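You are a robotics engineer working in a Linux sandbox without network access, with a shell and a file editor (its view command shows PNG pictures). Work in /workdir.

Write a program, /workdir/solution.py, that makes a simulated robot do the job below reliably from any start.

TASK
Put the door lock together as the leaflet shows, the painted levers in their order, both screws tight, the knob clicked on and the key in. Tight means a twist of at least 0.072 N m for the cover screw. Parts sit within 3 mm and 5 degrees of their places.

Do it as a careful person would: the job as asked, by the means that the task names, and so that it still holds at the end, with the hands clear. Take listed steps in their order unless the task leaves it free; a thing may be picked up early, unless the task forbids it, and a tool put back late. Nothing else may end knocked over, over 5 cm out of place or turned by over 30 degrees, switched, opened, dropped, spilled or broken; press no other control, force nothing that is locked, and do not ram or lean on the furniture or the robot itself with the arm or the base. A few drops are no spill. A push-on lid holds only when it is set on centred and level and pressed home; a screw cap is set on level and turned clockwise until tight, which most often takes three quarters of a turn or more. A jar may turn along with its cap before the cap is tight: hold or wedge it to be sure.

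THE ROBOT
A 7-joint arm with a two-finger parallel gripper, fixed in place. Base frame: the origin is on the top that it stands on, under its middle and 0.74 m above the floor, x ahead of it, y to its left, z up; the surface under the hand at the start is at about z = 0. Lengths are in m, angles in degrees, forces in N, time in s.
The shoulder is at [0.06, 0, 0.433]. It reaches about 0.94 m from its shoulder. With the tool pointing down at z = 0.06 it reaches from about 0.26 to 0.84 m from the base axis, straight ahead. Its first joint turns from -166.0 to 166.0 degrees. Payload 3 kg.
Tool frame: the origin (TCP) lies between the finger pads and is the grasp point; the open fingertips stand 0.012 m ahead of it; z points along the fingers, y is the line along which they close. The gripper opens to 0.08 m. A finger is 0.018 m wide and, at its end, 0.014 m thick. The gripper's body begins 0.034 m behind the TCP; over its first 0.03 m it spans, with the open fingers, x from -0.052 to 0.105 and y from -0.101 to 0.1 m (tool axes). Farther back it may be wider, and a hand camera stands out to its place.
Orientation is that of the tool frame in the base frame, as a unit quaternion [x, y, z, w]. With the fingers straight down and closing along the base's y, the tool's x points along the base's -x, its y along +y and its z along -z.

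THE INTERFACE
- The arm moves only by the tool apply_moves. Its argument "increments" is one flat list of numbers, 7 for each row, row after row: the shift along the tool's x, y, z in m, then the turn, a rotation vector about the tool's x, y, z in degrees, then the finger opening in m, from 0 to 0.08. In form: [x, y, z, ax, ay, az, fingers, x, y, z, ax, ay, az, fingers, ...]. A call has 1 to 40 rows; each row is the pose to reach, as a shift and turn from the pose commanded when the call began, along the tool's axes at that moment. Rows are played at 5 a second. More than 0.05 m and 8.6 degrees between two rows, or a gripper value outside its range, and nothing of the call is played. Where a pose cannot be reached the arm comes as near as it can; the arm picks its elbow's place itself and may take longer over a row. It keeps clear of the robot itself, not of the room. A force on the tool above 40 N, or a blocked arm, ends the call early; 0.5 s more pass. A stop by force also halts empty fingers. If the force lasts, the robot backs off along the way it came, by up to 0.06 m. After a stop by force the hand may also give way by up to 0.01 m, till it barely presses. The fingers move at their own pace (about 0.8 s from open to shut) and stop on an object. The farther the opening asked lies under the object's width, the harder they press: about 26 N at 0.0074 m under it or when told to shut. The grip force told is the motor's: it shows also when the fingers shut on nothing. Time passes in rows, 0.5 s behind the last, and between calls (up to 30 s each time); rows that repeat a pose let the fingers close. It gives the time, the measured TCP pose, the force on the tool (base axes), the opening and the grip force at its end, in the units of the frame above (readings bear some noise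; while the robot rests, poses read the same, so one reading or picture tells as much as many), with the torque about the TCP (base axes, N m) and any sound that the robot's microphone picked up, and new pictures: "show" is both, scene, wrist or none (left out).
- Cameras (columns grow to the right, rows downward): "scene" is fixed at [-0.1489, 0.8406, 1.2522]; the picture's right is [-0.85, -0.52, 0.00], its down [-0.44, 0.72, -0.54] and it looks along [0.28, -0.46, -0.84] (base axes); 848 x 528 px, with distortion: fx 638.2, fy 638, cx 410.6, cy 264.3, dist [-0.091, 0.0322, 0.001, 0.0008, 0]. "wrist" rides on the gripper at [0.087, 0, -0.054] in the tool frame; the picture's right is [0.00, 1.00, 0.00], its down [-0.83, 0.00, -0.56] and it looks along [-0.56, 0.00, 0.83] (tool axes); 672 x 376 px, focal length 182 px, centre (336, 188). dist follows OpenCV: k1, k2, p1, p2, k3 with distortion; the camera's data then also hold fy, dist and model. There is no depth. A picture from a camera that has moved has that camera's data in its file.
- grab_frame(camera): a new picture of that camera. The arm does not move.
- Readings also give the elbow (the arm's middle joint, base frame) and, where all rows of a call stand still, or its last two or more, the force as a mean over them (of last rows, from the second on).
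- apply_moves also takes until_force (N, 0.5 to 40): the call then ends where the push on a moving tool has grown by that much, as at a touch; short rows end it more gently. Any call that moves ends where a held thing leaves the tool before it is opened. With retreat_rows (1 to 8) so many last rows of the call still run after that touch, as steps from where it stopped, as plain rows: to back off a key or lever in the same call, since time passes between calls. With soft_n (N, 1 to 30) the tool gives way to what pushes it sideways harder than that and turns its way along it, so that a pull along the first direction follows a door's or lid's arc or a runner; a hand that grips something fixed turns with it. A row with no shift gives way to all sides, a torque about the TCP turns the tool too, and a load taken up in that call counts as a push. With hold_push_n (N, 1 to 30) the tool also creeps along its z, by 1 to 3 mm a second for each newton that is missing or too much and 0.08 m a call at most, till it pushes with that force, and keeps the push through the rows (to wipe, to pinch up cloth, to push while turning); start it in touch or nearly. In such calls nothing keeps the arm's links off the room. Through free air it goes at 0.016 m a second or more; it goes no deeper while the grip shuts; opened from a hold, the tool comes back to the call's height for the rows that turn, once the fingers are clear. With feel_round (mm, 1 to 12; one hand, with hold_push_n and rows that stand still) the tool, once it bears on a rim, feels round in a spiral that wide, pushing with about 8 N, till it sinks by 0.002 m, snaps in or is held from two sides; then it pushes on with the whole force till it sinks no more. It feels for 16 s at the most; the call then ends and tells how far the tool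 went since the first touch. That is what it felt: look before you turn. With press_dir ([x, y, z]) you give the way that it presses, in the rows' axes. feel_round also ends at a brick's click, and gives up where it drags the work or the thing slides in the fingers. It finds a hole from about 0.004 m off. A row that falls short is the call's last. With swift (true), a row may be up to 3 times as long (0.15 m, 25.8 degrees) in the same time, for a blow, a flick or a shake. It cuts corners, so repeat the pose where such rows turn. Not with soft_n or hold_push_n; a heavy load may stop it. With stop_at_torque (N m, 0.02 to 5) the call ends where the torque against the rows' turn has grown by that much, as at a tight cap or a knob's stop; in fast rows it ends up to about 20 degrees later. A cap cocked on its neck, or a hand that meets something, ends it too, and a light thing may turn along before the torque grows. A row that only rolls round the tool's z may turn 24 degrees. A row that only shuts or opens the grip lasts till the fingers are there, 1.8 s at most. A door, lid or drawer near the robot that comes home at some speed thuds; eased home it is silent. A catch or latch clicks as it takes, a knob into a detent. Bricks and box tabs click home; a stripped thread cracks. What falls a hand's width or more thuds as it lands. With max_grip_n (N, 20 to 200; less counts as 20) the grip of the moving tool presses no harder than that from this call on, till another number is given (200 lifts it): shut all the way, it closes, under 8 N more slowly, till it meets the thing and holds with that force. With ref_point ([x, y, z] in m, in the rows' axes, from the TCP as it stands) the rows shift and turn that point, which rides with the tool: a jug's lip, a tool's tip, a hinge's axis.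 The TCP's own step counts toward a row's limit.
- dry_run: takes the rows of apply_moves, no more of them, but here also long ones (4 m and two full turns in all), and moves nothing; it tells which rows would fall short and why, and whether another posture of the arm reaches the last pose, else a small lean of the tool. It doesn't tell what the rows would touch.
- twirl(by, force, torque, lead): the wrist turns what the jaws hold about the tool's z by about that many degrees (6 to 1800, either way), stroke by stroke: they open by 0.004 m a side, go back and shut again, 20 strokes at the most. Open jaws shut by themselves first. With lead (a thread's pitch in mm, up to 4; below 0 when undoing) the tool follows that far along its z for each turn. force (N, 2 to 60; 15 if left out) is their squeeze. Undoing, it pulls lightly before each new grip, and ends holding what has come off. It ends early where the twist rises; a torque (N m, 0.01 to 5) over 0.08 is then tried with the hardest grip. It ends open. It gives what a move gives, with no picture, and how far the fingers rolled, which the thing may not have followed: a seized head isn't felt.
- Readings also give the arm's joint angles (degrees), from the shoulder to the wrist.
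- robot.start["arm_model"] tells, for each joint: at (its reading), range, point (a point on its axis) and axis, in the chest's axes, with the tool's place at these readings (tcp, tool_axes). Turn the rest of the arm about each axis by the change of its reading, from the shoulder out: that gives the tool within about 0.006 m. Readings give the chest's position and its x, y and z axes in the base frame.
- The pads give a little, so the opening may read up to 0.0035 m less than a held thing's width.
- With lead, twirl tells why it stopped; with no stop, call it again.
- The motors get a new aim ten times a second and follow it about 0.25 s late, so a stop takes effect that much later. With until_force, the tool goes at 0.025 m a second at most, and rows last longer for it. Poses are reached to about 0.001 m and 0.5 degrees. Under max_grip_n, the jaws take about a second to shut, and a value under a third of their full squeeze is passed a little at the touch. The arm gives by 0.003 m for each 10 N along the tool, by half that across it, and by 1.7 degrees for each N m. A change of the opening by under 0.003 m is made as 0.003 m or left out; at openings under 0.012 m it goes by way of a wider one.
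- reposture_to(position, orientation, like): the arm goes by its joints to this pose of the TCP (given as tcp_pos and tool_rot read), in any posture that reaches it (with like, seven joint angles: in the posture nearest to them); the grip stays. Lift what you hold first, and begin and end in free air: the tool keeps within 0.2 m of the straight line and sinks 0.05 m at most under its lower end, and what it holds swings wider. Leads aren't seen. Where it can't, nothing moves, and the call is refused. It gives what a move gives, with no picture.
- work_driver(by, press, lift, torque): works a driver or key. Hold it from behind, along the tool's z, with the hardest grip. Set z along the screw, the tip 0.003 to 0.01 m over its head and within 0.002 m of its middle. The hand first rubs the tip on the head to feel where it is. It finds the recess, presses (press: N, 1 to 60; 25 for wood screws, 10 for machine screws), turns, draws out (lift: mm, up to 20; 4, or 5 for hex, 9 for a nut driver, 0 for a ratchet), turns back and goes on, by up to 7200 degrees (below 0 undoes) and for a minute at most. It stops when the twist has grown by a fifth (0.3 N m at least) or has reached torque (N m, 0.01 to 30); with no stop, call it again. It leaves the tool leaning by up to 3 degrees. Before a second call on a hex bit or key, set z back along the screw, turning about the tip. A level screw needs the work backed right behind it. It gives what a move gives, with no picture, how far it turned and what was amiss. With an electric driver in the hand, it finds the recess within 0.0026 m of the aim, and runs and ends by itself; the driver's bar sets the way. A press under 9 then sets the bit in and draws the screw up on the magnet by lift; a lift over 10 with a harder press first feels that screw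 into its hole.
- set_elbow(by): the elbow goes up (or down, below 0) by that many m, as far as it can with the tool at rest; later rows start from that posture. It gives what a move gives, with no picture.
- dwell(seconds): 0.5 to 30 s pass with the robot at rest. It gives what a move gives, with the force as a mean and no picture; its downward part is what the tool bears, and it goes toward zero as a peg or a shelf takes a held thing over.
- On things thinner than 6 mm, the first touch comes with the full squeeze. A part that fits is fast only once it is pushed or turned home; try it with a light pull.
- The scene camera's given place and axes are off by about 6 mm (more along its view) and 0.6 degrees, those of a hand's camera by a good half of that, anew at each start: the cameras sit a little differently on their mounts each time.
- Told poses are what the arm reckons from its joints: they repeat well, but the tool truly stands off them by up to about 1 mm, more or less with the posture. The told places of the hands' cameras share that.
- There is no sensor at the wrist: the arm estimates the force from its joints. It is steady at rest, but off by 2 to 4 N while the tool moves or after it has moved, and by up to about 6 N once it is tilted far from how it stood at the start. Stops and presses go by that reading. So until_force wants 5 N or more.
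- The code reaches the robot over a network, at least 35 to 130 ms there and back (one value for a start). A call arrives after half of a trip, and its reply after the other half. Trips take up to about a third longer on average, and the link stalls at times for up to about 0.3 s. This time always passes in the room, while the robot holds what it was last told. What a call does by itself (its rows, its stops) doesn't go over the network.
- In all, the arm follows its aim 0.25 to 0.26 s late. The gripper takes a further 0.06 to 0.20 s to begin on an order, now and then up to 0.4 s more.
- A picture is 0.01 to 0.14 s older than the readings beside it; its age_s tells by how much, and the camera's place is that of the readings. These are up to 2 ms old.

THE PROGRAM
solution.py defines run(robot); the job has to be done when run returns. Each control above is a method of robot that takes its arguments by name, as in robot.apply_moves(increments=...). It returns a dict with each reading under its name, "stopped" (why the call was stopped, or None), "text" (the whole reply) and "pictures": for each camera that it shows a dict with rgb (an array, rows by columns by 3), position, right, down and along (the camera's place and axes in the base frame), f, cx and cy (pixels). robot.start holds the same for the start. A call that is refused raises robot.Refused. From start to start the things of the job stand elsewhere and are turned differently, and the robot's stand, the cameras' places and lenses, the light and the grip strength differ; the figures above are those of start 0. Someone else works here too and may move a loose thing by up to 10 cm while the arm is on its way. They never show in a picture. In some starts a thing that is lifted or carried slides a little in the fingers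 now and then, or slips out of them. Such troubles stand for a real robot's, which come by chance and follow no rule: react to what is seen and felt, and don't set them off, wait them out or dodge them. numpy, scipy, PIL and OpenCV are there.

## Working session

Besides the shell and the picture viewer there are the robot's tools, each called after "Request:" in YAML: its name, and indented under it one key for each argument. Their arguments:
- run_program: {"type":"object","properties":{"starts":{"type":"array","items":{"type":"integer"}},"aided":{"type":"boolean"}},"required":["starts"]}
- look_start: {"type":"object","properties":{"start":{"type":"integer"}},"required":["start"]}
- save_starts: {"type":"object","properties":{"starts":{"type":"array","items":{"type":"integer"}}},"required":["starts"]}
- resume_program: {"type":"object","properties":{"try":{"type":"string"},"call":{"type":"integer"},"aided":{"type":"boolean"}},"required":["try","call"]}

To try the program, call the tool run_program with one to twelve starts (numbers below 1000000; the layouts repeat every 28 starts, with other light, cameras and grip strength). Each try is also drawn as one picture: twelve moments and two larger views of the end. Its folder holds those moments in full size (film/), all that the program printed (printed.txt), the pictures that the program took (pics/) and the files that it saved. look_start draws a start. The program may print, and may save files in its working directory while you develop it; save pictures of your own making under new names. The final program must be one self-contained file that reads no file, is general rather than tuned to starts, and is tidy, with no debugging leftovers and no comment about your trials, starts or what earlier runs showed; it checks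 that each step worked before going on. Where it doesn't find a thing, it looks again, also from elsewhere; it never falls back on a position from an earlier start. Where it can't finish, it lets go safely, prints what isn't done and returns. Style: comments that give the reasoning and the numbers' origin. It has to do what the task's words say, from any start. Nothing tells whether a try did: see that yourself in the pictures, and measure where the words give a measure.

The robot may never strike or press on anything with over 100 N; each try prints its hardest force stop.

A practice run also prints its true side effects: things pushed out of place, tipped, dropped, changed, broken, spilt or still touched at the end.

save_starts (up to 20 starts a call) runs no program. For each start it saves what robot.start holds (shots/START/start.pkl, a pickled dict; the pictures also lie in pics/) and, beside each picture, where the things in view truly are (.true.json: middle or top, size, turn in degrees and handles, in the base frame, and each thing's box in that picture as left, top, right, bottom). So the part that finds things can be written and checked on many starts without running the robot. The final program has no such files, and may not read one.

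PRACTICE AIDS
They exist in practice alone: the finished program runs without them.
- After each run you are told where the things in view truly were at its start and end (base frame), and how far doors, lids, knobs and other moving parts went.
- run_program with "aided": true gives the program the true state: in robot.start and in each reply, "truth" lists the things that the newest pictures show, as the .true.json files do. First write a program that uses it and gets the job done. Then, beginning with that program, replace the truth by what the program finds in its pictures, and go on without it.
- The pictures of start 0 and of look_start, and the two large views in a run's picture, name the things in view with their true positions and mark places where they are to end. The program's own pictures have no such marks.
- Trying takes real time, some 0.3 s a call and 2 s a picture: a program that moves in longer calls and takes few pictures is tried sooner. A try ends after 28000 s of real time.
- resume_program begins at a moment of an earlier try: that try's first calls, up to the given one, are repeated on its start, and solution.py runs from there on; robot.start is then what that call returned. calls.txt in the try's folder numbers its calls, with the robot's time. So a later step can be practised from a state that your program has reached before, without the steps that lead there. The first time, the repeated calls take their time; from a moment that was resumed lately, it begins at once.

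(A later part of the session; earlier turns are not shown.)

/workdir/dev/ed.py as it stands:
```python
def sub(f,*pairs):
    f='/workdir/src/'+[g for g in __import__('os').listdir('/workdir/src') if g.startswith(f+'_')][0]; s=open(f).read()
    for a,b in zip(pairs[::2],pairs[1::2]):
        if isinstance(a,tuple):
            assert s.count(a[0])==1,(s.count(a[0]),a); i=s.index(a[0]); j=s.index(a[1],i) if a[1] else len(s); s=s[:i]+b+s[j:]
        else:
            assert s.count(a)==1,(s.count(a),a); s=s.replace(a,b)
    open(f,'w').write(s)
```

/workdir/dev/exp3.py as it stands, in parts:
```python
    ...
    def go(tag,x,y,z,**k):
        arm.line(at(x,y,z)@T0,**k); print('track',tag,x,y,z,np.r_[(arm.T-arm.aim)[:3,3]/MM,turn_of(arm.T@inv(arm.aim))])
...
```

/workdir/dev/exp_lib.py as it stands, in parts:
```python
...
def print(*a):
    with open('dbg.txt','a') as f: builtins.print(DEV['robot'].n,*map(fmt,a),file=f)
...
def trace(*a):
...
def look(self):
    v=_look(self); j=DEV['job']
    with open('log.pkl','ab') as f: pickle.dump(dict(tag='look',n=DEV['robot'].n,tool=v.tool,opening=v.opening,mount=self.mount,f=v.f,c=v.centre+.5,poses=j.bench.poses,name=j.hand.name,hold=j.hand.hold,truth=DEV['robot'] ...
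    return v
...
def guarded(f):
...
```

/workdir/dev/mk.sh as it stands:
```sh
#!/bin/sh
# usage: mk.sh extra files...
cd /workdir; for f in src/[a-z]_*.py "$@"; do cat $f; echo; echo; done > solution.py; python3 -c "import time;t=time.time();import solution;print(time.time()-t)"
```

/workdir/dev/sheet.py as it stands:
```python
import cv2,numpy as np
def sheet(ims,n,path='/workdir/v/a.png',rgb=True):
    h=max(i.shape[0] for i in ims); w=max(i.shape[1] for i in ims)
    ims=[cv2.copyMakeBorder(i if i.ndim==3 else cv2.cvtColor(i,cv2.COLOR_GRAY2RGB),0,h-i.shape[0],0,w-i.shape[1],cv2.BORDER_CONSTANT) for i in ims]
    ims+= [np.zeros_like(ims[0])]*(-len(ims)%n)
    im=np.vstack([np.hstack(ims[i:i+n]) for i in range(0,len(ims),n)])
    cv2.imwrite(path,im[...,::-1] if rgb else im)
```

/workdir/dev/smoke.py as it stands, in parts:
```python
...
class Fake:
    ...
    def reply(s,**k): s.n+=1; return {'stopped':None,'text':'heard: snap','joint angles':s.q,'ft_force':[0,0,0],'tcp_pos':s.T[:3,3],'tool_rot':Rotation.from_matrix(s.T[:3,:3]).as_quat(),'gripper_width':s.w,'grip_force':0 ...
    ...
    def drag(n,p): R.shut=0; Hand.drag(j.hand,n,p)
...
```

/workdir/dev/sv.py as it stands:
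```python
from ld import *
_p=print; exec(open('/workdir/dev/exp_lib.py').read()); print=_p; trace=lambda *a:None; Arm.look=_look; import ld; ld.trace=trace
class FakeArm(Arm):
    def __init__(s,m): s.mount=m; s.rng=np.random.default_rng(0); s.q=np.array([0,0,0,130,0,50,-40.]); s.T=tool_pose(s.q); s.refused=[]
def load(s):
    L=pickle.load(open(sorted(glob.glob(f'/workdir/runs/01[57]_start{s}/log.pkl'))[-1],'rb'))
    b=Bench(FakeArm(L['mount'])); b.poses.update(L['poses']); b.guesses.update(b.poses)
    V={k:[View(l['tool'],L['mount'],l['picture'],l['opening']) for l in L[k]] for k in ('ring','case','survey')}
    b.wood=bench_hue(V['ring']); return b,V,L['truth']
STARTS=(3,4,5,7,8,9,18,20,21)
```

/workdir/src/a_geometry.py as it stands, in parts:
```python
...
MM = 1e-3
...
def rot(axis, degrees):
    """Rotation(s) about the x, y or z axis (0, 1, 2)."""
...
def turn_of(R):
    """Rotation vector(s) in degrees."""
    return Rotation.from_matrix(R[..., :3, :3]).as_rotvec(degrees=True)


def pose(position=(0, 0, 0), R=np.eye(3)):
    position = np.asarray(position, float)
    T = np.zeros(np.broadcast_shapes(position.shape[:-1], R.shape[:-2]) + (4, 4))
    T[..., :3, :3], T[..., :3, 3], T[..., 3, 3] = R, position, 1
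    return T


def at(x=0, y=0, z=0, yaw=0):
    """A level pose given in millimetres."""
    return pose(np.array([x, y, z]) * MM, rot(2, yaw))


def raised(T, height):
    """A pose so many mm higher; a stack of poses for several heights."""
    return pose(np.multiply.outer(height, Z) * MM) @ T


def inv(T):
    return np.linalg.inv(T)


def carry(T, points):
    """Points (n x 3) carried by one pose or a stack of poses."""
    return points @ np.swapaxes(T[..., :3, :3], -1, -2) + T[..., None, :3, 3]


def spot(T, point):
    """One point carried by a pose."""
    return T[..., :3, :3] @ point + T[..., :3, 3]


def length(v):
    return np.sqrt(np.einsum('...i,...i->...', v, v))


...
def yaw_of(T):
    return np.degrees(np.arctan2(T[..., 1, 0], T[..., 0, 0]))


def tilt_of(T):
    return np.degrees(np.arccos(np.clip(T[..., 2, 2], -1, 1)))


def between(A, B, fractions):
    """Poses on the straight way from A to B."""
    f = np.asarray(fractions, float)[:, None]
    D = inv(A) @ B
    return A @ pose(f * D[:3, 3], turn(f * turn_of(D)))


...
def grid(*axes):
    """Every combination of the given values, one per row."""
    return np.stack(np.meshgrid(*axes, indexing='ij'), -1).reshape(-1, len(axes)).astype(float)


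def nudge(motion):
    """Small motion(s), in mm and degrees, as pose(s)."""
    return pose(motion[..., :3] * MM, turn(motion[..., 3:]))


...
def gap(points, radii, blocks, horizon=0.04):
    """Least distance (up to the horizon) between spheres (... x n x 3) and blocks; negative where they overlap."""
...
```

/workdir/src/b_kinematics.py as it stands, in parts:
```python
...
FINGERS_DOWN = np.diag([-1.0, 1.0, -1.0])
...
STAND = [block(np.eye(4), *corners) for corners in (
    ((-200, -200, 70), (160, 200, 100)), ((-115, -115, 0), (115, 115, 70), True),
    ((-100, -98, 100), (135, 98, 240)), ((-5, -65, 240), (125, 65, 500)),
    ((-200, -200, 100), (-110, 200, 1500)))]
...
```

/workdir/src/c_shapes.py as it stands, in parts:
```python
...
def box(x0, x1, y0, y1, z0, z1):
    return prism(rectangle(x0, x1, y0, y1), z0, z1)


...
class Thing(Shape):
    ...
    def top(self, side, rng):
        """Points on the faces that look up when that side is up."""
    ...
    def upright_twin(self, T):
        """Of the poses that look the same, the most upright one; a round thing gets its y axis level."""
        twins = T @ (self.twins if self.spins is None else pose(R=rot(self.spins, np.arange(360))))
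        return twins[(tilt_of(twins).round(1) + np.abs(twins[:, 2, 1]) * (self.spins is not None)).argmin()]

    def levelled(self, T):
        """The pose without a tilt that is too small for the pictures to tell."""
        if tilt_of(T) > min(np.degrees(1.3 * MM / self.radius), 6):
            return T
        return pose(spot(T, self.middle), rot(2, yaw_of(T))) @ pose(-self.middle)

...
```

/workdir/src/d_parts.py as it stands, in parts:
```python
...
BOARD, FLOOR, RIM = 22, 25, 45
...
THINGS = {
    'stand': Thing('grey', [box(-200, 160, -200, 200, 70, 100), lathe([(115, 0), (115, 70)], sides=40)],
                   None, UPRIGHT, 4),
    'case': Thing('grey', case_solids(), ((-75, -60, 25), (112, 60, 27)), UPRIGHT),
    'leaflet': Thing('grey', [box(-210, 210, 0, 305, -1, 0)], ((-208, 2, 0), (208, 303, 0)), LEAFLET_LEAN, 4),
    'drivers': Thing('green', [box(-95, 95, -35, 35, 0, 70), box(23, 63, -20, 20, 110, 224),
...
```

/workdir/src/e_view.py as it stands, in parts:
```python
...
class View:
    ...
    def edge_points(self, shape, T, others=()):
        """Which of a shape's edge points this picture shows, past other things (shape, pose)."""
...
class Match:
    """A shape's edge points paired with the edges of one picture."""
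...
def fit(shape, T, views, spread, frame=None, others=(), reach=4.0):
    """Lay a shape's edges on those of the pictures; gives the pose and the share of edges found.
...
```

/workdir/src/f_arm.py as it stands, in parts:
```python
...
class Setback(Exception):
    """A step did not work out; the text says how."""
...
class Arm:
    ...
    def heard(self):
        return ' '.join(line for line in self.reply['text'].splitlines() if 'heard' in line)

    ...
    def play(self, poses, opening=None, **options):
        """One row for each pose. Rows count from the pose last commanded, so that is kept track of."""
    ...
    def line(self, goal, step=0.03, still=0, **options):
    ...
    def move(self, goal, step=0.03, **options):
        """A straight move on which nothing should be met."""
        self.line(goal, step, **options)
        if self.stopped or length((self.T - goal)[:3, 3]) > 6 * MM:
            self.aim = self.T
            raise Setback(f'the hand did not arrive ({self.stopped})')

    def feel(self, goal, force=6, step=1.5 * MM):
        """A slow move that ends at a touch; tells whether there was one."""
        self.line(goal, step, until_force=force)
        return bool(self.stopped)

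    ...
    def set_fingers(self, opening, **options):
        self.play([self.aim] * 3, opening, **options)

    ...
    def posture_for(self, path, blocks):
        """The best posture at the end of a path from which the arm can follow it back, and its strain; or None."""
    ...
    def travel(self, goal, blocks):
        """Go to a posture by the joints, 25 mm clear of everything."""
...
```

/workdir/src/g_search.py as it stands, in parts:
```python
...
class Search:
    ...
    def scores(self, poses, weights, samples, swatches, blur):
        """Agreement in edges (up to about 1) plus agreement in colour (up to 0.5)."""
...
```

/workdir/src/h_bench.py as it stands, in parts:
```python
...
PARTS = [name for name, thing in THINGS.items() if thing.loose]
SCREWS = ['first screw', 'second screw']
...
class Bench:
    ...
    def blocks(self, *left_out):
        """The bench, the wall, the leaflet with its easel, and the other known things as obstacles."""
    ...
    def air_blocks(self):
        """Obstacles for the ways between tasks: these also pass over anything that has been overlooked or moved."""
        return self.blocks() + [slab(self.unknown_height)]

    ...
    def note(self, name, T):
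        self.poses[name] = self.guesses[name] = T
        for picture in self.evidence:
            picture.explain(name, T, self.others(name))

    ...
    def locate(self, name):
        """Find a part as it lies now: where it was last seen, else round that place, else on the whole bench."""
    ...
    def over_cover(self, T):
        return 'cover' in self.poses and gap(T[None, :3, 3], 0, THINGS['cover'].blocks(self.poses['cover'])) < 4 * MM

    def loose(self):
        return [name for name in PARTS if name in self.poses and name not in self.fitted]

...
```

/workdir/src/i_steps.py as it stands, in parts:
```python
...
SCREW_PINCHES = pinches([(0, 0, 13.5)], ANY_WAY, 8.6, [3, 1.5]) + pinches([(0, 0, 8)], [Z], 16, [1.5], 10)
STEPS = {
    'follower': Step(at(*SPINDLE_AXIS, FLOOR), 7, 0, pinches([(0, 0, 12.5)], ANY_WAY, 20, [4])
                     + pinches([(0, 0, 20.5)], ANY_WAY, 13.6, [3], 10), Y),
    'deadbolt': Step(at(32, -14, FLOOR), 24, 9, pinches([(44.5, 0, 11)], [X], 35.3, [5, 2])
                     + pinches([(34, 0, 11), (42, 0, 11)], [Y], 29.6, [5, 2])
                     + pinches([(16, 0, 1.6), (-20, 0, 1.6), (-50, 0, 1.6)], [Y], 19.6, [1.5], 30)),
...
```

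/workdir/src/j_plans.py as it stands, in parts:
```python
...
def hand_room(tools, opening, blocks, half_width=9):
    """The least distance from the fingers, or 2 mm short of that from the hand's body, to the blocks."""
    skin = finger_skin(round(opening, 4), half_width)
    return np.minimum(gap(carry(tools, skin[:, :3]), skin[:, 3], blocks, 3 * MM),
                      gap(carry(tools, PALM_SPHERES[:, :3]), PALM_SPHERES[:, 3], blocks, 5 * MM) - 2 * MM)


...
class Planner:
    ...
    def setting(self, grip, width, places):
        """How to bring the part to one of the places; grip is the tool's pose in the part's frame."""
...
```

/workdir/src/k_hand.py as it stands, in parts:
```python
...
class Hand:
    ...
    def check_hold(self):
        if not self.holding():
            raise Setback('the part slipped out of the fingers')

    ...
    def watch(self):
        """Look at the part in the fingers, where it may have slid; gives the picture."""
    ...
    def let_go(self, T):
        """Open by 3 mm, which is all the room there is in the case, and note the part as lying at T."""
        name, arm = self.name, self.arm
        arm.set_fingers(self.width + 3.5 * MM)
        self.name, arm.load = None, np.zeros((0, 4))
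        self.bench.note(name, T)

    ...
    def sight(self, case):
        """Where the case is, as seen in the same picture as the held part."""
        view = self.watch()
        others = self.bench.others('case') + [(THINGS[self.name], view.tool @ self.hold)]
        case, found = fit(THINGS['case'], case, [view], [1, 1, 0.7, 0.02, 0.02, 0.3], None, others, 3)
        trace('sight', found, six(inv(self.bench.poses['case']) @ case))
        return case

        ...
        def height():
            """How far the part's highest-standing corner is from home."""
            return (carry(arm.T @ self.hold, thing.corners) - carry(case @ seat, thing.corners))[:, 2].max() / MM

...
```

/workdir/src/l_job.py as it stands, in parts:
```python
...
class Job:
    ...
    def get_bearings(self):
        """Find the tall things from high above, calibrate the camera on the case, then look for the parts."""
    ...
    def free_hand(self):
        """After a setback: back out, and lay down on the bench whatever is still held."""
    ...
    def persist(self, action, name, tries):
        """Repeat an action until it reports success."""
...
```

```bash
cd /workdir/dev; cat > t.py <<'E'
from sv import *
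import json,glob
for s in range(28):
    tr={}
    for f in glob.glob(f'/workdir/shots/{s}/pics/*.true.json'):
        d=json.load(open(f)); d=d if isinstance(d,list) else d.get('things',d)
        for t in d: tr[t['name']]=t
    o=[]
    try: P=pickle.load(open(f'poses/{s}.pkl','rb')); T=P['cover']
    except Exception:
        t=tr.get('lock cover'); T=None if t is None else pose(np.array(t['centre'])*[1,1,0],rot(2,t['yaw']))
    if T is not None: o.append('cover %s yaw %.0f tab %s hole %s tilt %.0f'%((T[:2,3]*1000).round(),yaw_of(T),(spot(T,np.array([-37.6,-27,0])*MM)[:2]*1000).round(),(spot(T,np.array([14,16,0])*MM)[:2]*1000).round(),tilt_of(T)))
    for n,t in tr.items():
        c=np.array(t['centre'])*1000; d=np.hypot(max(c[0]-160,0),max(abs(c[1])-200,0))+min(max(c[0]-160,abs(c[1])-200),0)
        if d<75 and n!='lock cover': o.append('%s(%d,%d y%d)'%(n.split()[0][:4]+n.split()[-1][:3],c[0],c[1],t.get('yaw',0)))
    print(s,' '.join(o))
E
timeout 100 python3 t.py
```

```text
0 cover [207. -58.] yaw -92 tab [182. -19.] hole [223. -72.] tilt 0
1 cover [239. -50.] yaw -98 tab [218.  -9.] hole [253. -66.] tilt 0
2 cover [ 234. -105.] yaw -95 tab [211. -66.] hole [ 249. -121.] tilt 1
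3 cover [ 145. -250.] yaw -106 tab [ 130. -206.] hole [ 156. -268.] tilt 0
4 cover [197.  28.] yaw -88 tab [169.  65.] hole [213.  15.] tilt 0
5 cover [  46. -265.] yaw -149 tab [  64. -223.] hole [  42. -286.] tilt 0
6 cover [248. 128.] yaw -82 tab [216. 161.] hole [265. 116.] tilt 0
7 cover [ 463. -214.] yaw -60 tab [ 420. -195.] hole [ 484. -218.] tilt 0 bluelev(8,255 y-47) knobros(222,36 y-27)
8 cover [ 182. -557.] yaw -126 tab [ 182. -510.] hole [ 187. -577.] tilt 0 bluelev(202,70 y-97) latcspr(73,-176 y74)
9 cover [ 184. -555.] yaw -90 tab [ 157. -518.] hole [ 200. -569.] tilt 0 bluelev(185,125 y-92)
10 cover [253. -55.] yaw -103 tab [235. -12.] hole [266. -72.] tilt 0 snibsni(106,244 y178)
11 cover [ 252. -196.] yaw -95 tab [ 228. -156.] hole [ 267. -212.] tilt 0 latcspr(183,202 y-121)
12 cover [ 268. -103.] yaw -92 tab [242. -65.] hole [ 283. -118.] tilt 0 follfol(61,246 y-134)
13 cover [ 178. -249.] yaw -68 tab [ 139. -225.] hole [ 198. -256.] tilt 0
14 cover [ 564. -357.] yaw -67 tab [ 524. -333.] hole [ 584. -364.] tilt 0 bluelev(182,151 y-48) oranlev(220,185 y-48) ovalkno(157,-186 y-49)
15 cover [ 208. -162.] yaw -120 tab [ 203. -116.] hole [ 215. -182.] tilt 0 knobros(27,264 y-19)
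16 cover [218. -65.] yaw -103 tab [200. -22.] hole [230. -82.] tilt 0
17 cover [ 254. -104.] yaw -96 tab [232. -64.] hole [ 269. -120.] tilt 0 boltkee(210,-251 y-65)
18 cover [608. 125.] yaw -33 tab [562. 123.] hole [629. 131.] tilt 0 bluelev(22,231 y-7)
19 cover [253. -73.] yaw -77 tab [218. -43.] hole [272. -83.] tilt 0
20 cover [ 206. -175.] yaw -87 tab [ 178. -139.] hole [ 223. -188.] tilt 0 knobros(162,163 y179)
21 cover [ 145. -155.] yaw -141 tab [ 157. -111.] hole [ 145. -177.] tilt 1 latcspr(209,107 y-162)
22 cover [236. -50.] yaw -113 tab [226.  -5.] hole [246. -69.] tilt 0
23 cover [ 155. -445.] yaw -90 tab [ 128. -407.] hole [ 171. -459.] tilt 0 bluelev(198,218 y-105) latcspr(163,-186 y-161) knobros(204,-95 y167)
24 cover [ 138. -525.] yaw -124 tab [ 137. -479.] hole [ 143. -546.] tilt 0 bluelev(196,116 y-94)
25 cover [254. 147.] yaw -85 tab [224. 182.] hole [271. 134.] tilt 0
26 cover [247.   8.] yaw -102 tab [229.  50.] hole [260.  -9.] tilt 0
27 cover [233. -82.] yaw -83 tab [202. -48.] hole [251. -94.] tilt 0
```

```bash
cd /workdir/dev; cat > t.py <<'E'
from sv import *
ims=[]
for s in map(int,sys.argv[1:]):
    P=pickle.load(open(f'poses/{s}.pkl','rb')); c=np.array([T[:2,3] for n,T in P.items() if n in PARTS]); ims.append(top(P,c=(c.min(0)+c.max(0))/2,span=1000,size=520,title=str(s)))
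while len(ims)%3: ims.append(ims[0]*0)
cv2.imwrite('/workdir/v/a.png',np.vstack([np.hstack(ims[i:i+3]) for i in range(0,len(ims),3)])[...,::-1])
E
timeout 100 python3 t.py 0 4 6 7 8 9 18 19 21
```

```text
(no output)
```

View /workdir/v/a.png

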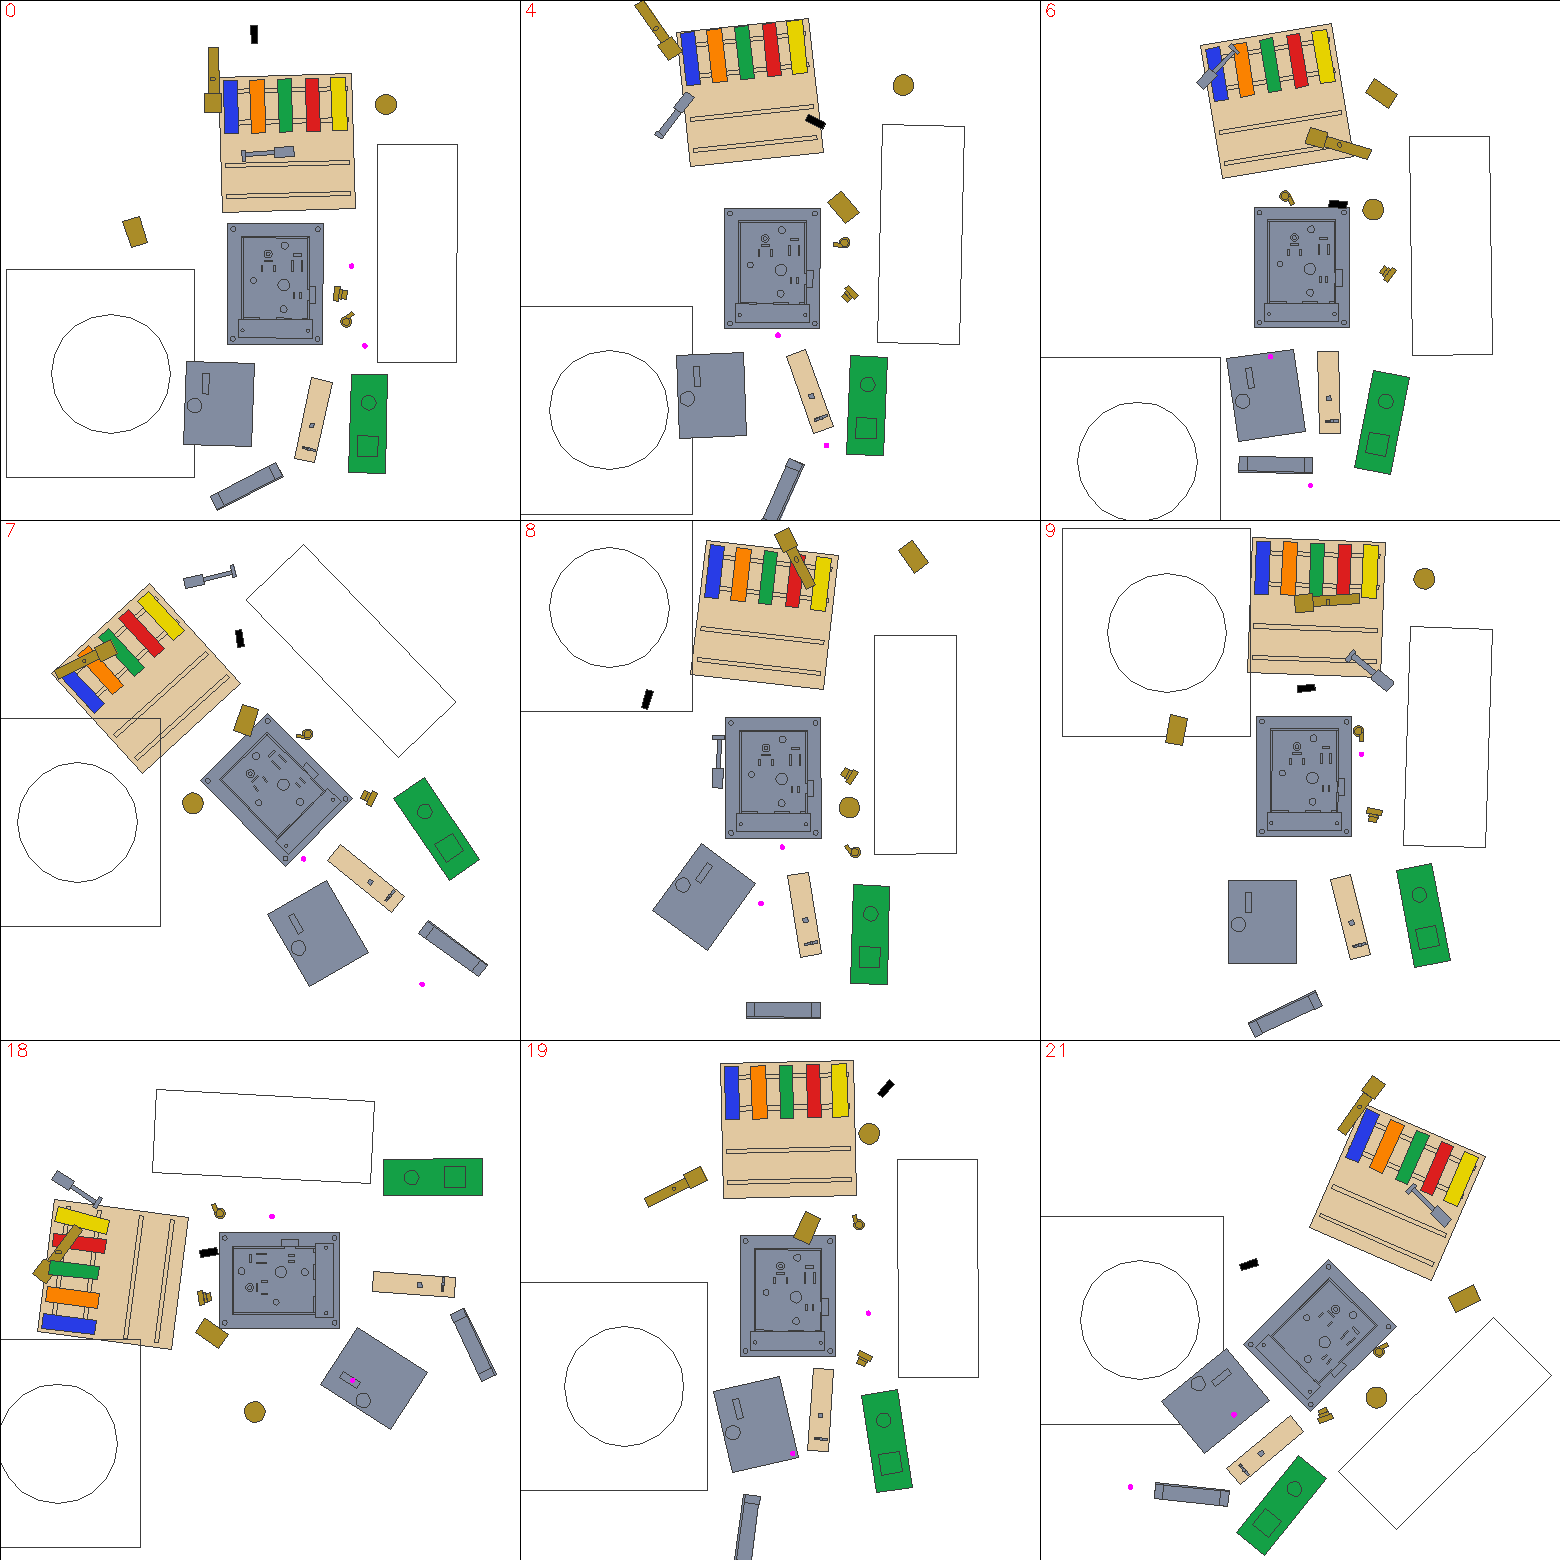

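```bash
cd /workdir; for d in runs/0*_start*; do [ -f $d/dbg.txt ] && awk -v d=$d '/plan cover/{p=($0~/ 39.1 /)} /plan /&&!/cover/{p=0} p{print d,$0}' $d/dbg.txt | grep -v "standoff\|down \|sight" | cut -c6-150 | head -14; done | head -70; grep -h -A8 "w=0.01[01]" runs/020_start7/trace.txt | grep -o "F=\[[^]]*\] w=[0-9.]*" | head -12
```

```text
018_start10 583 plan cover 84.01 39.1 53.1 [] True [-37.6 -27.7 18.4 -23.5 23.5 87.8]
018_start10 594 shut cover 39.9 39.1 30.8
018_start10 594 held cover 0.81 vs [0.7 0.7 -0.4 0.1 0.1]
018_start10 597 watch cover 0.52 0.52 [0 0 0 0 -0.1 0.3] vs [1.9 -0.2 7.6 -0.1 -14.8]
018_start10 602 watch cover 0.51 0.51 [-0.6 0 0 0 0 -0.2] vs [2 -0.2 6.1 0.2 -12.8]
018_start10 604 watch cover 0.68 0.68 [0.2 0 0 -0.2 0 0] vs [0.8 0.8 1.2 -0.2 -1.6]
018_start10 606 peck cover (0, 0) 0.0 2.18 True vs [-0.6 0.3 0.5 -0.3 0.4]
018_start10 607 watch cover 0.77 0.77 [-0.2 0.2 0 -0.3 -0.1 -0.2] vs [0.7 0.5 0.1 -0.3 0.2]
018_start10 613 check cover 0.77 1.14 [-0.3 -0.7 0.2 0.2 -0.1 0.3] vs [0.4 0.8 -0.8 0.3 0.2]
018_start10 620 inspect cover 3 1.1 vs [-0.2 0.7 -0.5 0.2 0]
018_start10 620 FITTED cover t=1400 cpu=80 sim=954 mem=243
018_start10 629 inspect first screw 3 1.0 vs [0.7 0.6 1.7 0 0]
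019_start26 510 plan cover 88.61 39.1 53.1 [] True [-37.6 -27.7 18.4 -23.5 23.5 87.8]
019_start26 521 shut cover 39.8 39.1 31.5
019_start26 521 held cover 0.78 vs [1.1 -0.1 -0.4 0.1 0.2]
019_start26 524 watch cover 0.24 0.41 [0 0 -3.9 0 -6.5 1] vs [5.8 -2.1 21.7 0 -20.4]
019_start26 525 cover: the part slipped out of the fingers.
019_start26 528 inspect cover 1 0.22 vs [25.7 15.6 -3 -93.5 -7]
019_start26 558 inspect cover 4 1.06 vs [1.1 -0.7 -0.1 -0.1 0.2]
019_start26 568 inspect first screw 3 0.6 vs [-117.4 56.6 18.3 0 76.1]
019_start26 584 inspect first screw 3 0.67 vs [0.9 -1 0 0 -0.3]
019_start26 584 plan first screw 123.07 8.6 22.6 ['cover'] False [9.8 0 19.6 0 92.7 0]
019_start26 591 cover: the fingers met something beside the first screw.
019_start26 606 inspect cover 4 1.04 vs [1.1 -0.6 -0.2 -0.1 0.4]
```

```bash
cd /workdir/dev; cp -r ../src ../src_bak1; cat > t.py <<'E'
from ed import sub
sub('k',
("# The parts have 0.3 to 0.7 mm of play.","class Hand:"),
'''# Offsets (along the tool's x and y) at which a seat may truly be, and the odds of each;
# the slanting camera tells x worst.
OFFSETS = grid(*[np.arange(-3.2, 3.3, 0.2)] * 2, [0]) * MM
ODDS = (1 + length(OFFSETS / MM / [1.6, 1.2, 1]) ** 2) ** -2.5


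def likeliest_offset(misses):
    """Where to try next, after tries (offset, height reached) that missed. The parts have 0.3 to 0.7 mm of play."""
    odds = ODDS.copy()
    for offset, _ in misses:
        odds *= 1 - 0.85 * np.exp(-(length(OFFSETS - offset) / (0.7 * MM)) ** 2)
    # Tries that got deeper than others were past a first rim, and so nearly right.
    deeper = [offset for offset, height in misses if all(height < other + 1.3 for _, other in misses)]
    if len(deeper) < len(misses):
        odds *= 0.05 + np.exp(-(length(OFFSETS - np.mean(deeper, 0)) / (1.2 * MM)) ** 2)
    return OFFSETS[odds.argmax()]


''',
("        if found[0] < 0.85 * self.plainness:","        self.plainness = max("),
'''
        def credit(result):
            """A slide has to fit clearly better, the more so if it goes against the part's weight or turns it far."""
            slide = inv(frame) @ result[1] @ inv(T) @ frame
            return result[0] - 0.1 - 0.15 * max(-slide[2, 3] / MM, 0) - 0.03 * np.clip(length(turn_of(slide)) - 5, 0, 5)

        if found[0] < 0.85 * self.plainness:
            slides = grid([0], [0], np.arange(-3, 14, 1.5), [0], 3 * np.arange(-(swing // 3), swing // 3 + 1), [0])
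            shown, guesses = view.edge_points(thing, T)[::2], frame @ nudge(slides) @ inv(frame) @ T
            merits = [Match(view, thing, guess, shown, 2).weights.sum() for guess in guesses] if len(shown) else [0]
            # The size of a large part in the picture does tell its distance.
            spread = [1 if thing.radius > 0.04 else 0.15, 0.3, 1, 0.5, swing / 4, twist]
            slid = max((fit(thing, guess, [view], spread, frame, reach=3)[::-1]
                        for guess in guesses[np.argsort(merits)[-8:]]), key=credit)
            found = slid if credit(slid) > found[0] else found
''',
("    def insert(self, setting):","    def drag("),
'''    def peck(self, goal, drop, slack, misses):
        """Lower the part at a few spots round the goal, till it goes down to the drop height. Tells whether it did."""
        arm, level = self.arm, rot(2, yaw_of(goal))
        for _ in range(5):
            aim = pose(level @ likeliest_offset(misses)) @ goal
            arm.play([arm.aim if not arm.stopped else raised(arm.T, 2.5)]
                     + [raised(aim, (arm.T - goal)[2, 3] / MM + 2.5 * bool(arm.stopped))] * 2)
            arm.feel(raised(aim, drop - 1.5))
            self.check_hold()
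            offset = level.T @ (arm.T - goal)[:3, 3]
            trace('peck', self.name, level.T @ (aim - goal)[:3, 3] / MM, offset / MM, drop, bool(arm.stopped), arm.T @ self.hold)
            if offset[2] / MM < drop + slack:
                return True
            misses.append((offset * [1, 1, 0], offset[2] / MM))
        return False

    def push_home(self):
        """A push fit takes up to 24 N, for which the arm gives by 7 mm. It is home once it has been heard to snap."""
        arm = self.arm
        if 'snap' in arm.heard():
            return True
        arm.feel(raised(arm.T, -16), 30)
        trace('pushed', arm.stopped, arm.heard())
        return 'snap' in arm.heard()

    def insert(self, setting):
        """Lower the part into its seat and let go. Gives the case's pose as seen from there."""
        arm, bench, name = self.arm, self.bench, self.name
        thing, step, case, misses = THINGS[name], STEPS[name], bench.poses['case'], []
        seat = inv(case) @ setting.place.T
        if step.guide:
            # Halfway between the seat and where the part that it has to meet was seen.
            shifts = inv(case) @ bench.poses[step.guide] @ inv(STEPS[step.guide].seat @ THINGS[step.guide].twins)
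            seat = between(seat, shifts[length(turn_of(shifts)).argmin()] @ seat, [0.5])[0]
            seat = pose([*seat[:2, 3], (inv(case) @ setting.place.T)[2, 3]], seat[:3, :3])

        arm.move(raised(case @ seat @ inv(self.hold), step.hover + 16))
        case = self.sight(case)
        # Heights are known to about 1 mm, so a part that keeps stopping just short is let go and looked at.
        for slack in step.slack + np.array([0, 0.3, 0.6, 0.9]):
            drops = np.arange(0, step.drop + 1.1, 0.5)
            free = hand_room(raised(case @ seat @ inv(self.hold), drops), self.width, bench.blocks() + STAND) > -0.5 * MM
            if not free.any():
                raise Setback(f'the {name} has slid too far in the fingers')
            drop = drops[free.argmax()]
            slack += max(setting.drop - drop, 0)
            arm.move(raised(case @ seat @ inv(self.hold), step.hover), 5 * MM)
            case = self.sight(case)
            goal = case @ seat @ inv(self.hold)
            if self.peck(goal, drop, slack, misses):
                if name == 'knob':
                    seated = self.push_home()
                else:
                    # The hand also gets down where the part has caught at one end and tipped in the fingers.
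                    T = self.watch().tool @ self.hold
                    seated = (carry(T, thing.corners) - carry(case @ seat, thing.corners))[:, 2].max() / MM < drop + slack + 1.5
                if seated:
                    self.way_out = [raised(arm.T, 35), raised(arm.T, max(112 - arm.T[2, 3] / MM, 60))]
                    self.let_go(case @ step.seat)
                    return case
            arm.move(raised(arm.T, max(step.hover - (arm.T - goal)[2, 3] / MM, 0)), 5 * MM)
        raise Setback(f'the {name} would not go into its seat')

''')
sub('k',
'''        arm, level = self.arm, rot(2, yaw_of(goal))
        for _ in range(5):
            aim = pose(level @ likeliest_offset(misses)) @ goal
            arm.play([arm.aim if not arm.stopped else raised(arm.T, 2.5)]
                     + [raised(aim, (arm.T - goal)[2, 3] / MM + 2.5 * bool(arm.stopped))] * 2)
''','''        arm, axes = self.arm, rot(2, yaw_of(goal))
        for lift in (0, 3, 3, 3, 3):
            aim = pose(axes @ likeliest_offset(misses)) @ goal
            arm.play([raised(arm.T, lift)] + [raised(aim, (arm.T - goal)[2, 3] / MM + lift)] * 2)
''',"offset = level.T @","offset = axes.T @","self.name, level.T @","self.name, axes.T @")
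sub('i',
'''Step = namedtuple('Step', 'seat hover drop pinches facing aside slack', defaults=[np.zeros(3), at(), 1.8])''',
'''# guide: a part with some play of its own that this one has to meet.
Step = namedtuple('Step', 'seat hover drop pinches facing aside slack guide', defaults=[np.zeros(3), at(), 2.3, None])''',
"[Y], 19.6, [1.5], 30)),","[Y], 19.6, [1.5], 30), aside=at(1.2), slack=2.7),",
"[Y], 20, [4, 2], 10)),","[Y], 20, [4, 2], 10), slack=2.7),",
"[X], 39.1, [4], 25)),","[X], 39.1, [4], 25), slack=1.2),",
"11, 2, SCREW_PINCHES)","11, 2, SCREW_PINCHES, guide='cover')",
"at(100.8, 0, FLOOR)","at(99.8, 0, FLOOR)",
"[6, 2], 15), -Y),","[6, 2], 15), -Y, guide='cover'),",
"[X, Y], 8, [3.5], 6)),","[X, Y], 8, [3.5], 6), guide='follower'),",
"ANY_WAY, 40, [3])),","ANY_WAY, 40, [3]), guide='spindle'),",
"ANY_WAY, 22, [5], 25)),","ANY_WAY, 22, [5], 25),\n                 slack=6, guide='spindle'),")
sub('d',"box(-15.4, 15.4, -71, 71, 21.5, 24), box(12.6, 15.4, -71, 71, 0, 21.5)","box(-15.4, 15.4, -71, 71, 21, 23.3), box(12.6, 15.4, -71, 71, 0, 21)",
"box(-15.4, 12.6, -71, -55, 0, 21.5), box(-15.4, 12.6, 55, 71, 0, 21.5)","box(-15.4, 12.6, -71, -55, 0, 21), box(-15.4, 12.6, 55, 71, 0, 21)")
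sub('l','''The cover has to be within 1 mm for the screws to pass.
''','''The cover has to be within 1 mm for the screws to pass,
        and level: caught on the follower's hub, it slopes by 1.2 degrees or more.
''',"return length((carry(offsets[0], holes) - holes) * [1, 1, 0.5]).max() / MM",
"return max(length((carry(offsets[0], holes) - holes) * [1, 1, 0.5]).max() / MM, tilt_of(offsets[0]) / 0.72)")
sub('g','''    def judge(self, T):
''','''    def settled(self, T):
        """A small part set on what is under it: the pictures tell its height to a few mm only."""
        heights = np.arange(6, -4.1, -0.25)
        touching = gap(carry(raised(T, heights), self.thing.corners), 0, self.blocks) < 0.1 * MM
        return raised(T, heights[touching.argmax()]) if touching.argmax() else None

    def judge(self, T):
''','''        score = self.scores(T[None], weights''','''        rest = self.settled(thing.levelled(T)) if thing.radius < 19 * MM else None
        if rest is not None:
            rest, rest_found = fit(thing, rest, views, [3, 3, 0.01, 0.01, 0.01, 3], others=self.others, reach=3)
            T, found = (rest, rest_found) if rest_found > 0.7 * found else (T, found)
        score = self.scores(T[None], weights''')
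sub('c',"min(np.degrees(1.3 * MM / self.radius), 6)","(13 if self.radius < 10 * MM else np.degrees(1.3 * MM / self.radius))")
sub('h',("        T = thing.levelled(thing.upright_twin(T))","        if self.merits[name] > least:"),
"        self.guesses[name] = thing.levelled(thing.upright_twin(T))\n",
("    def over_cover(self, T):","    def loose("),"")
E
python3 t.py; python3 -c "
from ld import *
print({n:round(t.radius*1000,1) for n,t in THINGS.items()})"; cat lg.py | head -30; cat sv.py | head -40
```

```text
{'stand': np.float64(273.7), 'case': np.float64(149.5), 'leaflet': np.float64(259.5), 'drivers': np.float64(151.0), 'rack': np.float64(182.6), 'pin block': np.float64(82.3), 'cover': np.float64(103.3), 'keep': np.float64(73.6), 'red lever': np.float64(52.6), 'blue lever': np.float64(52.8), 'green lever': np.float64(52.7), 'orange lever': np.float64(52.9), 'yellow lever': np.float64(53.1), 'latch bolt': np.float64(52.5), 'deadbolt': np.float64(64.5), 'knob': np.float64(31.7), 'rose': np.float64(20.6), 'snib': np.float64(20.9), 'follower': np.float64(19.1), 'key': np.float64(36.5), 'spindle': np.float64(28.6), 'spring': np.float64(18.4), 'first screw': np.float64(8.7), 'second screw': np.float64(8.7)}
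from sv import *
def logs(run,s):
    out=[]
    with open(f'/workdir/runs/{run}_start{s}/log.pkl','rb') as f:
        while True:
            try: out.append(pickle.load(f))
            except (EOFError,pickle.UnpicklingError): return out
def view_of(l):
    return View(l['tool'],l['mount'],dict(rgb=cv2.imdecode(l['png'],1),f=l['f'],cx=l['c'][0],cy=l['c'][1]),l['opening'])
def look_at(L,n): return [l for l in L if l['tag']=='look' and l['n']<=n][-1]
def est_at(L,n): return [l for l in L if l['tag']!='look' and l['n']<=n][-1]
def crop(v,S,T,size=380,pad=25,over=True,text='',others=()):
    uv=v.project(carry(T,S.corners)); c=(uv.min(0)+uv.max(0))/2; h=int((uv.max(0)-uv.min(0)).max()/2+pad); sc=size/(2*h)
    im=cv2.warpAffine(v.rgb,np.array([[sc,0,size/2-sc*c[0]],[0,sc,size/2-sc*c[1]]]),(size,size),flags=cv2.INTER_CUBIC)
    im=((im/max(im.max(),1))**.7*255).astype(np.uint8)
    if over:
        for p in (v.project(carry(T,S.points[v.edge_points(S,T,others)]))-c)*sc+size/2: cv2.circle(im,tuple((p*16).astype(int)),10,(255,0,255),-1,cv2.LINE_AA,4)
    cv2.putText(im,text,(3,14),0,.5,(0,255,0)); return im
if __name__=='__main__':
    ims=[]; run=sys.argv[1]
    for a in sys.argv[2:]:
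        s,ns=a.split(':'); L=logs(run,s)
        for n in ns.split(','):
            over=not n.endswith('-'); n=int(n.rstrip('-')); e=est_at(L,n); ims.append(crop(view_of(look_at(L,n)),THINGS[e['name']],e['T'],over=over,text=f"{s}:{n} {e['tag']}"))
    sheet(ims,4)
from ld import *
_p=print; exec(open('/workdir/dev/exp_lib.py').read()); print=_p; trace=lambda *a:None; Arm.look=_look; import ld; ld.trace=trace
class FakeArm(Arm):
    def __init__(s,m): s.mount=m; s.rng=np.random.default_rng(0); s.q=np.array([0,0,0,130,0,50,-40.]); s.T=tool_pose(s.q); s.refused=[]
def load(s):
    L=pickle.load(open(sorted(glob.glob(f'/workdir/runs/01[57]_start{s}/log.pkl'))[-1],'rb'))
    b=Bench(FakeArm(L['mount'])); b.poses.update(L['poses']); b.guesses.update(b.poses)
    V={k:[View(l['tool'],L['mount'],l['picture'],l['opening']) for l in L[k]] for k in ('ring','case','survey')}
    b.wood=bench_hue(V['ring']); return b,V,L['truth']
STARTS=(3,4,5,7,8,9,18,20,21)
```

```bash
cd /workdir/dev; python3 - <<'E'
from ed import sub
sub('k',"        if step.guide:\n","        if step.guide in bench.fitted:\n")
E
cat > exp3.py <<'E'
def restore(robot,s):
    st=pickle.load(open(f'/workdir/dev/poses/state{s}.pkl','rb')); j=Job(robot); b=j.bench
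    b.poses,b.guesses,b.wood,j.arm.mount=st['poses'],st['guesses'],st['wood'],st['mount']; b.unknown_height=60
    j.arm.line(at(z=max(0, 340 - j.arm.aim[2, 3] / MM)) @ j.arm.aim)
    return j
def steps(j,names,tries=2):
    for name in names:
        j.hand.failures=[]
        try:
            if name=='tighten':
                for n in SCREWS: n in j.bench.fitted and j.persist(j.tighten,n,2)
            else: j.persist(j.advance,name,tries); j.bench.fitted.append(name); trace('FITTED',name)
        except Exception as e:
            print('GAVE UP',name,e if isinstance(e,Setback) else traceback.format_exc()); j.free_hand()
            if name=='cover': return
def main(robot):
    s=[k for k in range(32) if length(np.subtract(pickle.load(open(f'/workdir/shots/{k}/start.pkl','rb'))['tcp_pos'],robot.start['tcp_pos']))<3e-4][0]
    if os.path.exists(f'/workdir/dev/poses/state{s}.pkl'): j=restore(robot,s)
    else: j=Job(robot); j.get_bearings()
    EXP(j,s)
run=guarded(main)
E
cat > e.py <<'E'
def pinch_test(j):
    arm,b=j.arm,j.bench; b.locate('cover'); first_=True
    for pitch,dx,tip,grip in [(0,0,3.5,60),(0,0,2.6,200),(15,0,2.8,60),(15,-2,2.8,200),(30,0,2.8,200),(30,-3,2.8,200),(-15,0,2.8,200),(42,-2,2.8,200)]:
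        t=DEV['robot'].truth['lock cover']; T=pose(np.array(t['centre'])*[1,1,0],rot(2,t['yaw']))
        R=rot(2,-90)@FINGERS_DOWN@rot(1,pitch); s,c=np.sin(np.radians(pitch)),np.cos(np.radians(pitch))
        # pad point 7 mm past the TCP over the tab's middle
        tool=T@at(-37.65,-27+dx,tip+12*c+9*abs(s))@at(y=-7*R[1,2])@pose(R=R)
        if first_: arm.travel(arm.posture_for(raised(tool,[0,50,100]),b.blocks())[0],b.air_blocks()); first_=False
        arm.set_fingers(.053); arm.line(raised(tool,25)); arm.feel(tool,step=.003); arm.play([arm.aim]*6,0,max_grip_n=grip); o=[arm.width/MM,arm.reply['grip_force'],(arm.T-tool)[2,3]/MM]; f0=arm.force
        arm.line(raised(tool,70),.008); arm.look(); o+=['tilt',DEV['robot'].truth['lock cover'].get('tilt',0)]
        arm.note(arm.robot.dwell(seconds=6)); arm.look(); o+=[DEV['robot'].truth['lock cover'].get('tilt',0),arm.width/MM,arm.force-f0]
        arm.feel(tool,8,.004); arm.set_fingers(.053); arm.line(raised(tool,70)); arm.look()
        print('pinch',pitch,dx,tip,grip,*o)
def EXP(j,s):
    if s==7: pinch_test(j)
    if s in(7,14,23,24): steps(j,['follower','cover','first screw','second screw','keep','key','spindle','rose','knob'] if s!=7 else ['follower','cover','key','spindle','rose','knob'])
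LIMIT=1500
E
./mk.sh dev/exp_lib.py dev/exp3.py dev/e.py; cat mkposes.py
```

```text
1.3188040256500244
from sv import *
import re
for s in STARTS:
    pickle.dump(pickle.load(open(f'/tmp/poses{s}.pkl','rb')),open(f'poses/{s}.pkl','wb')) if os.path.exists(f'/tmp/poses{s}.pkl') and not os.path.exists(f'poses/{s}.pkl') else 0
for d in sorted(glob.glob('/workdir/runs/0[1-9]*')):
    f=sorted(glob.glob(d+'/state*.pkl'),key=lambda f:int(re.findall(r'\d+',f)[-1]))
    if f and 'survey' in open(d+'/dbg.txt').read():
        st=pickle.load(open(f[0],'rb')); s=int(d.split('start')[1])
        pickle.dump(st['poses'],open(f'poses/{s%28}.pkl','wb')); pickle.dump(st,open(f'poses/state{s}.pkl','wb'))
```

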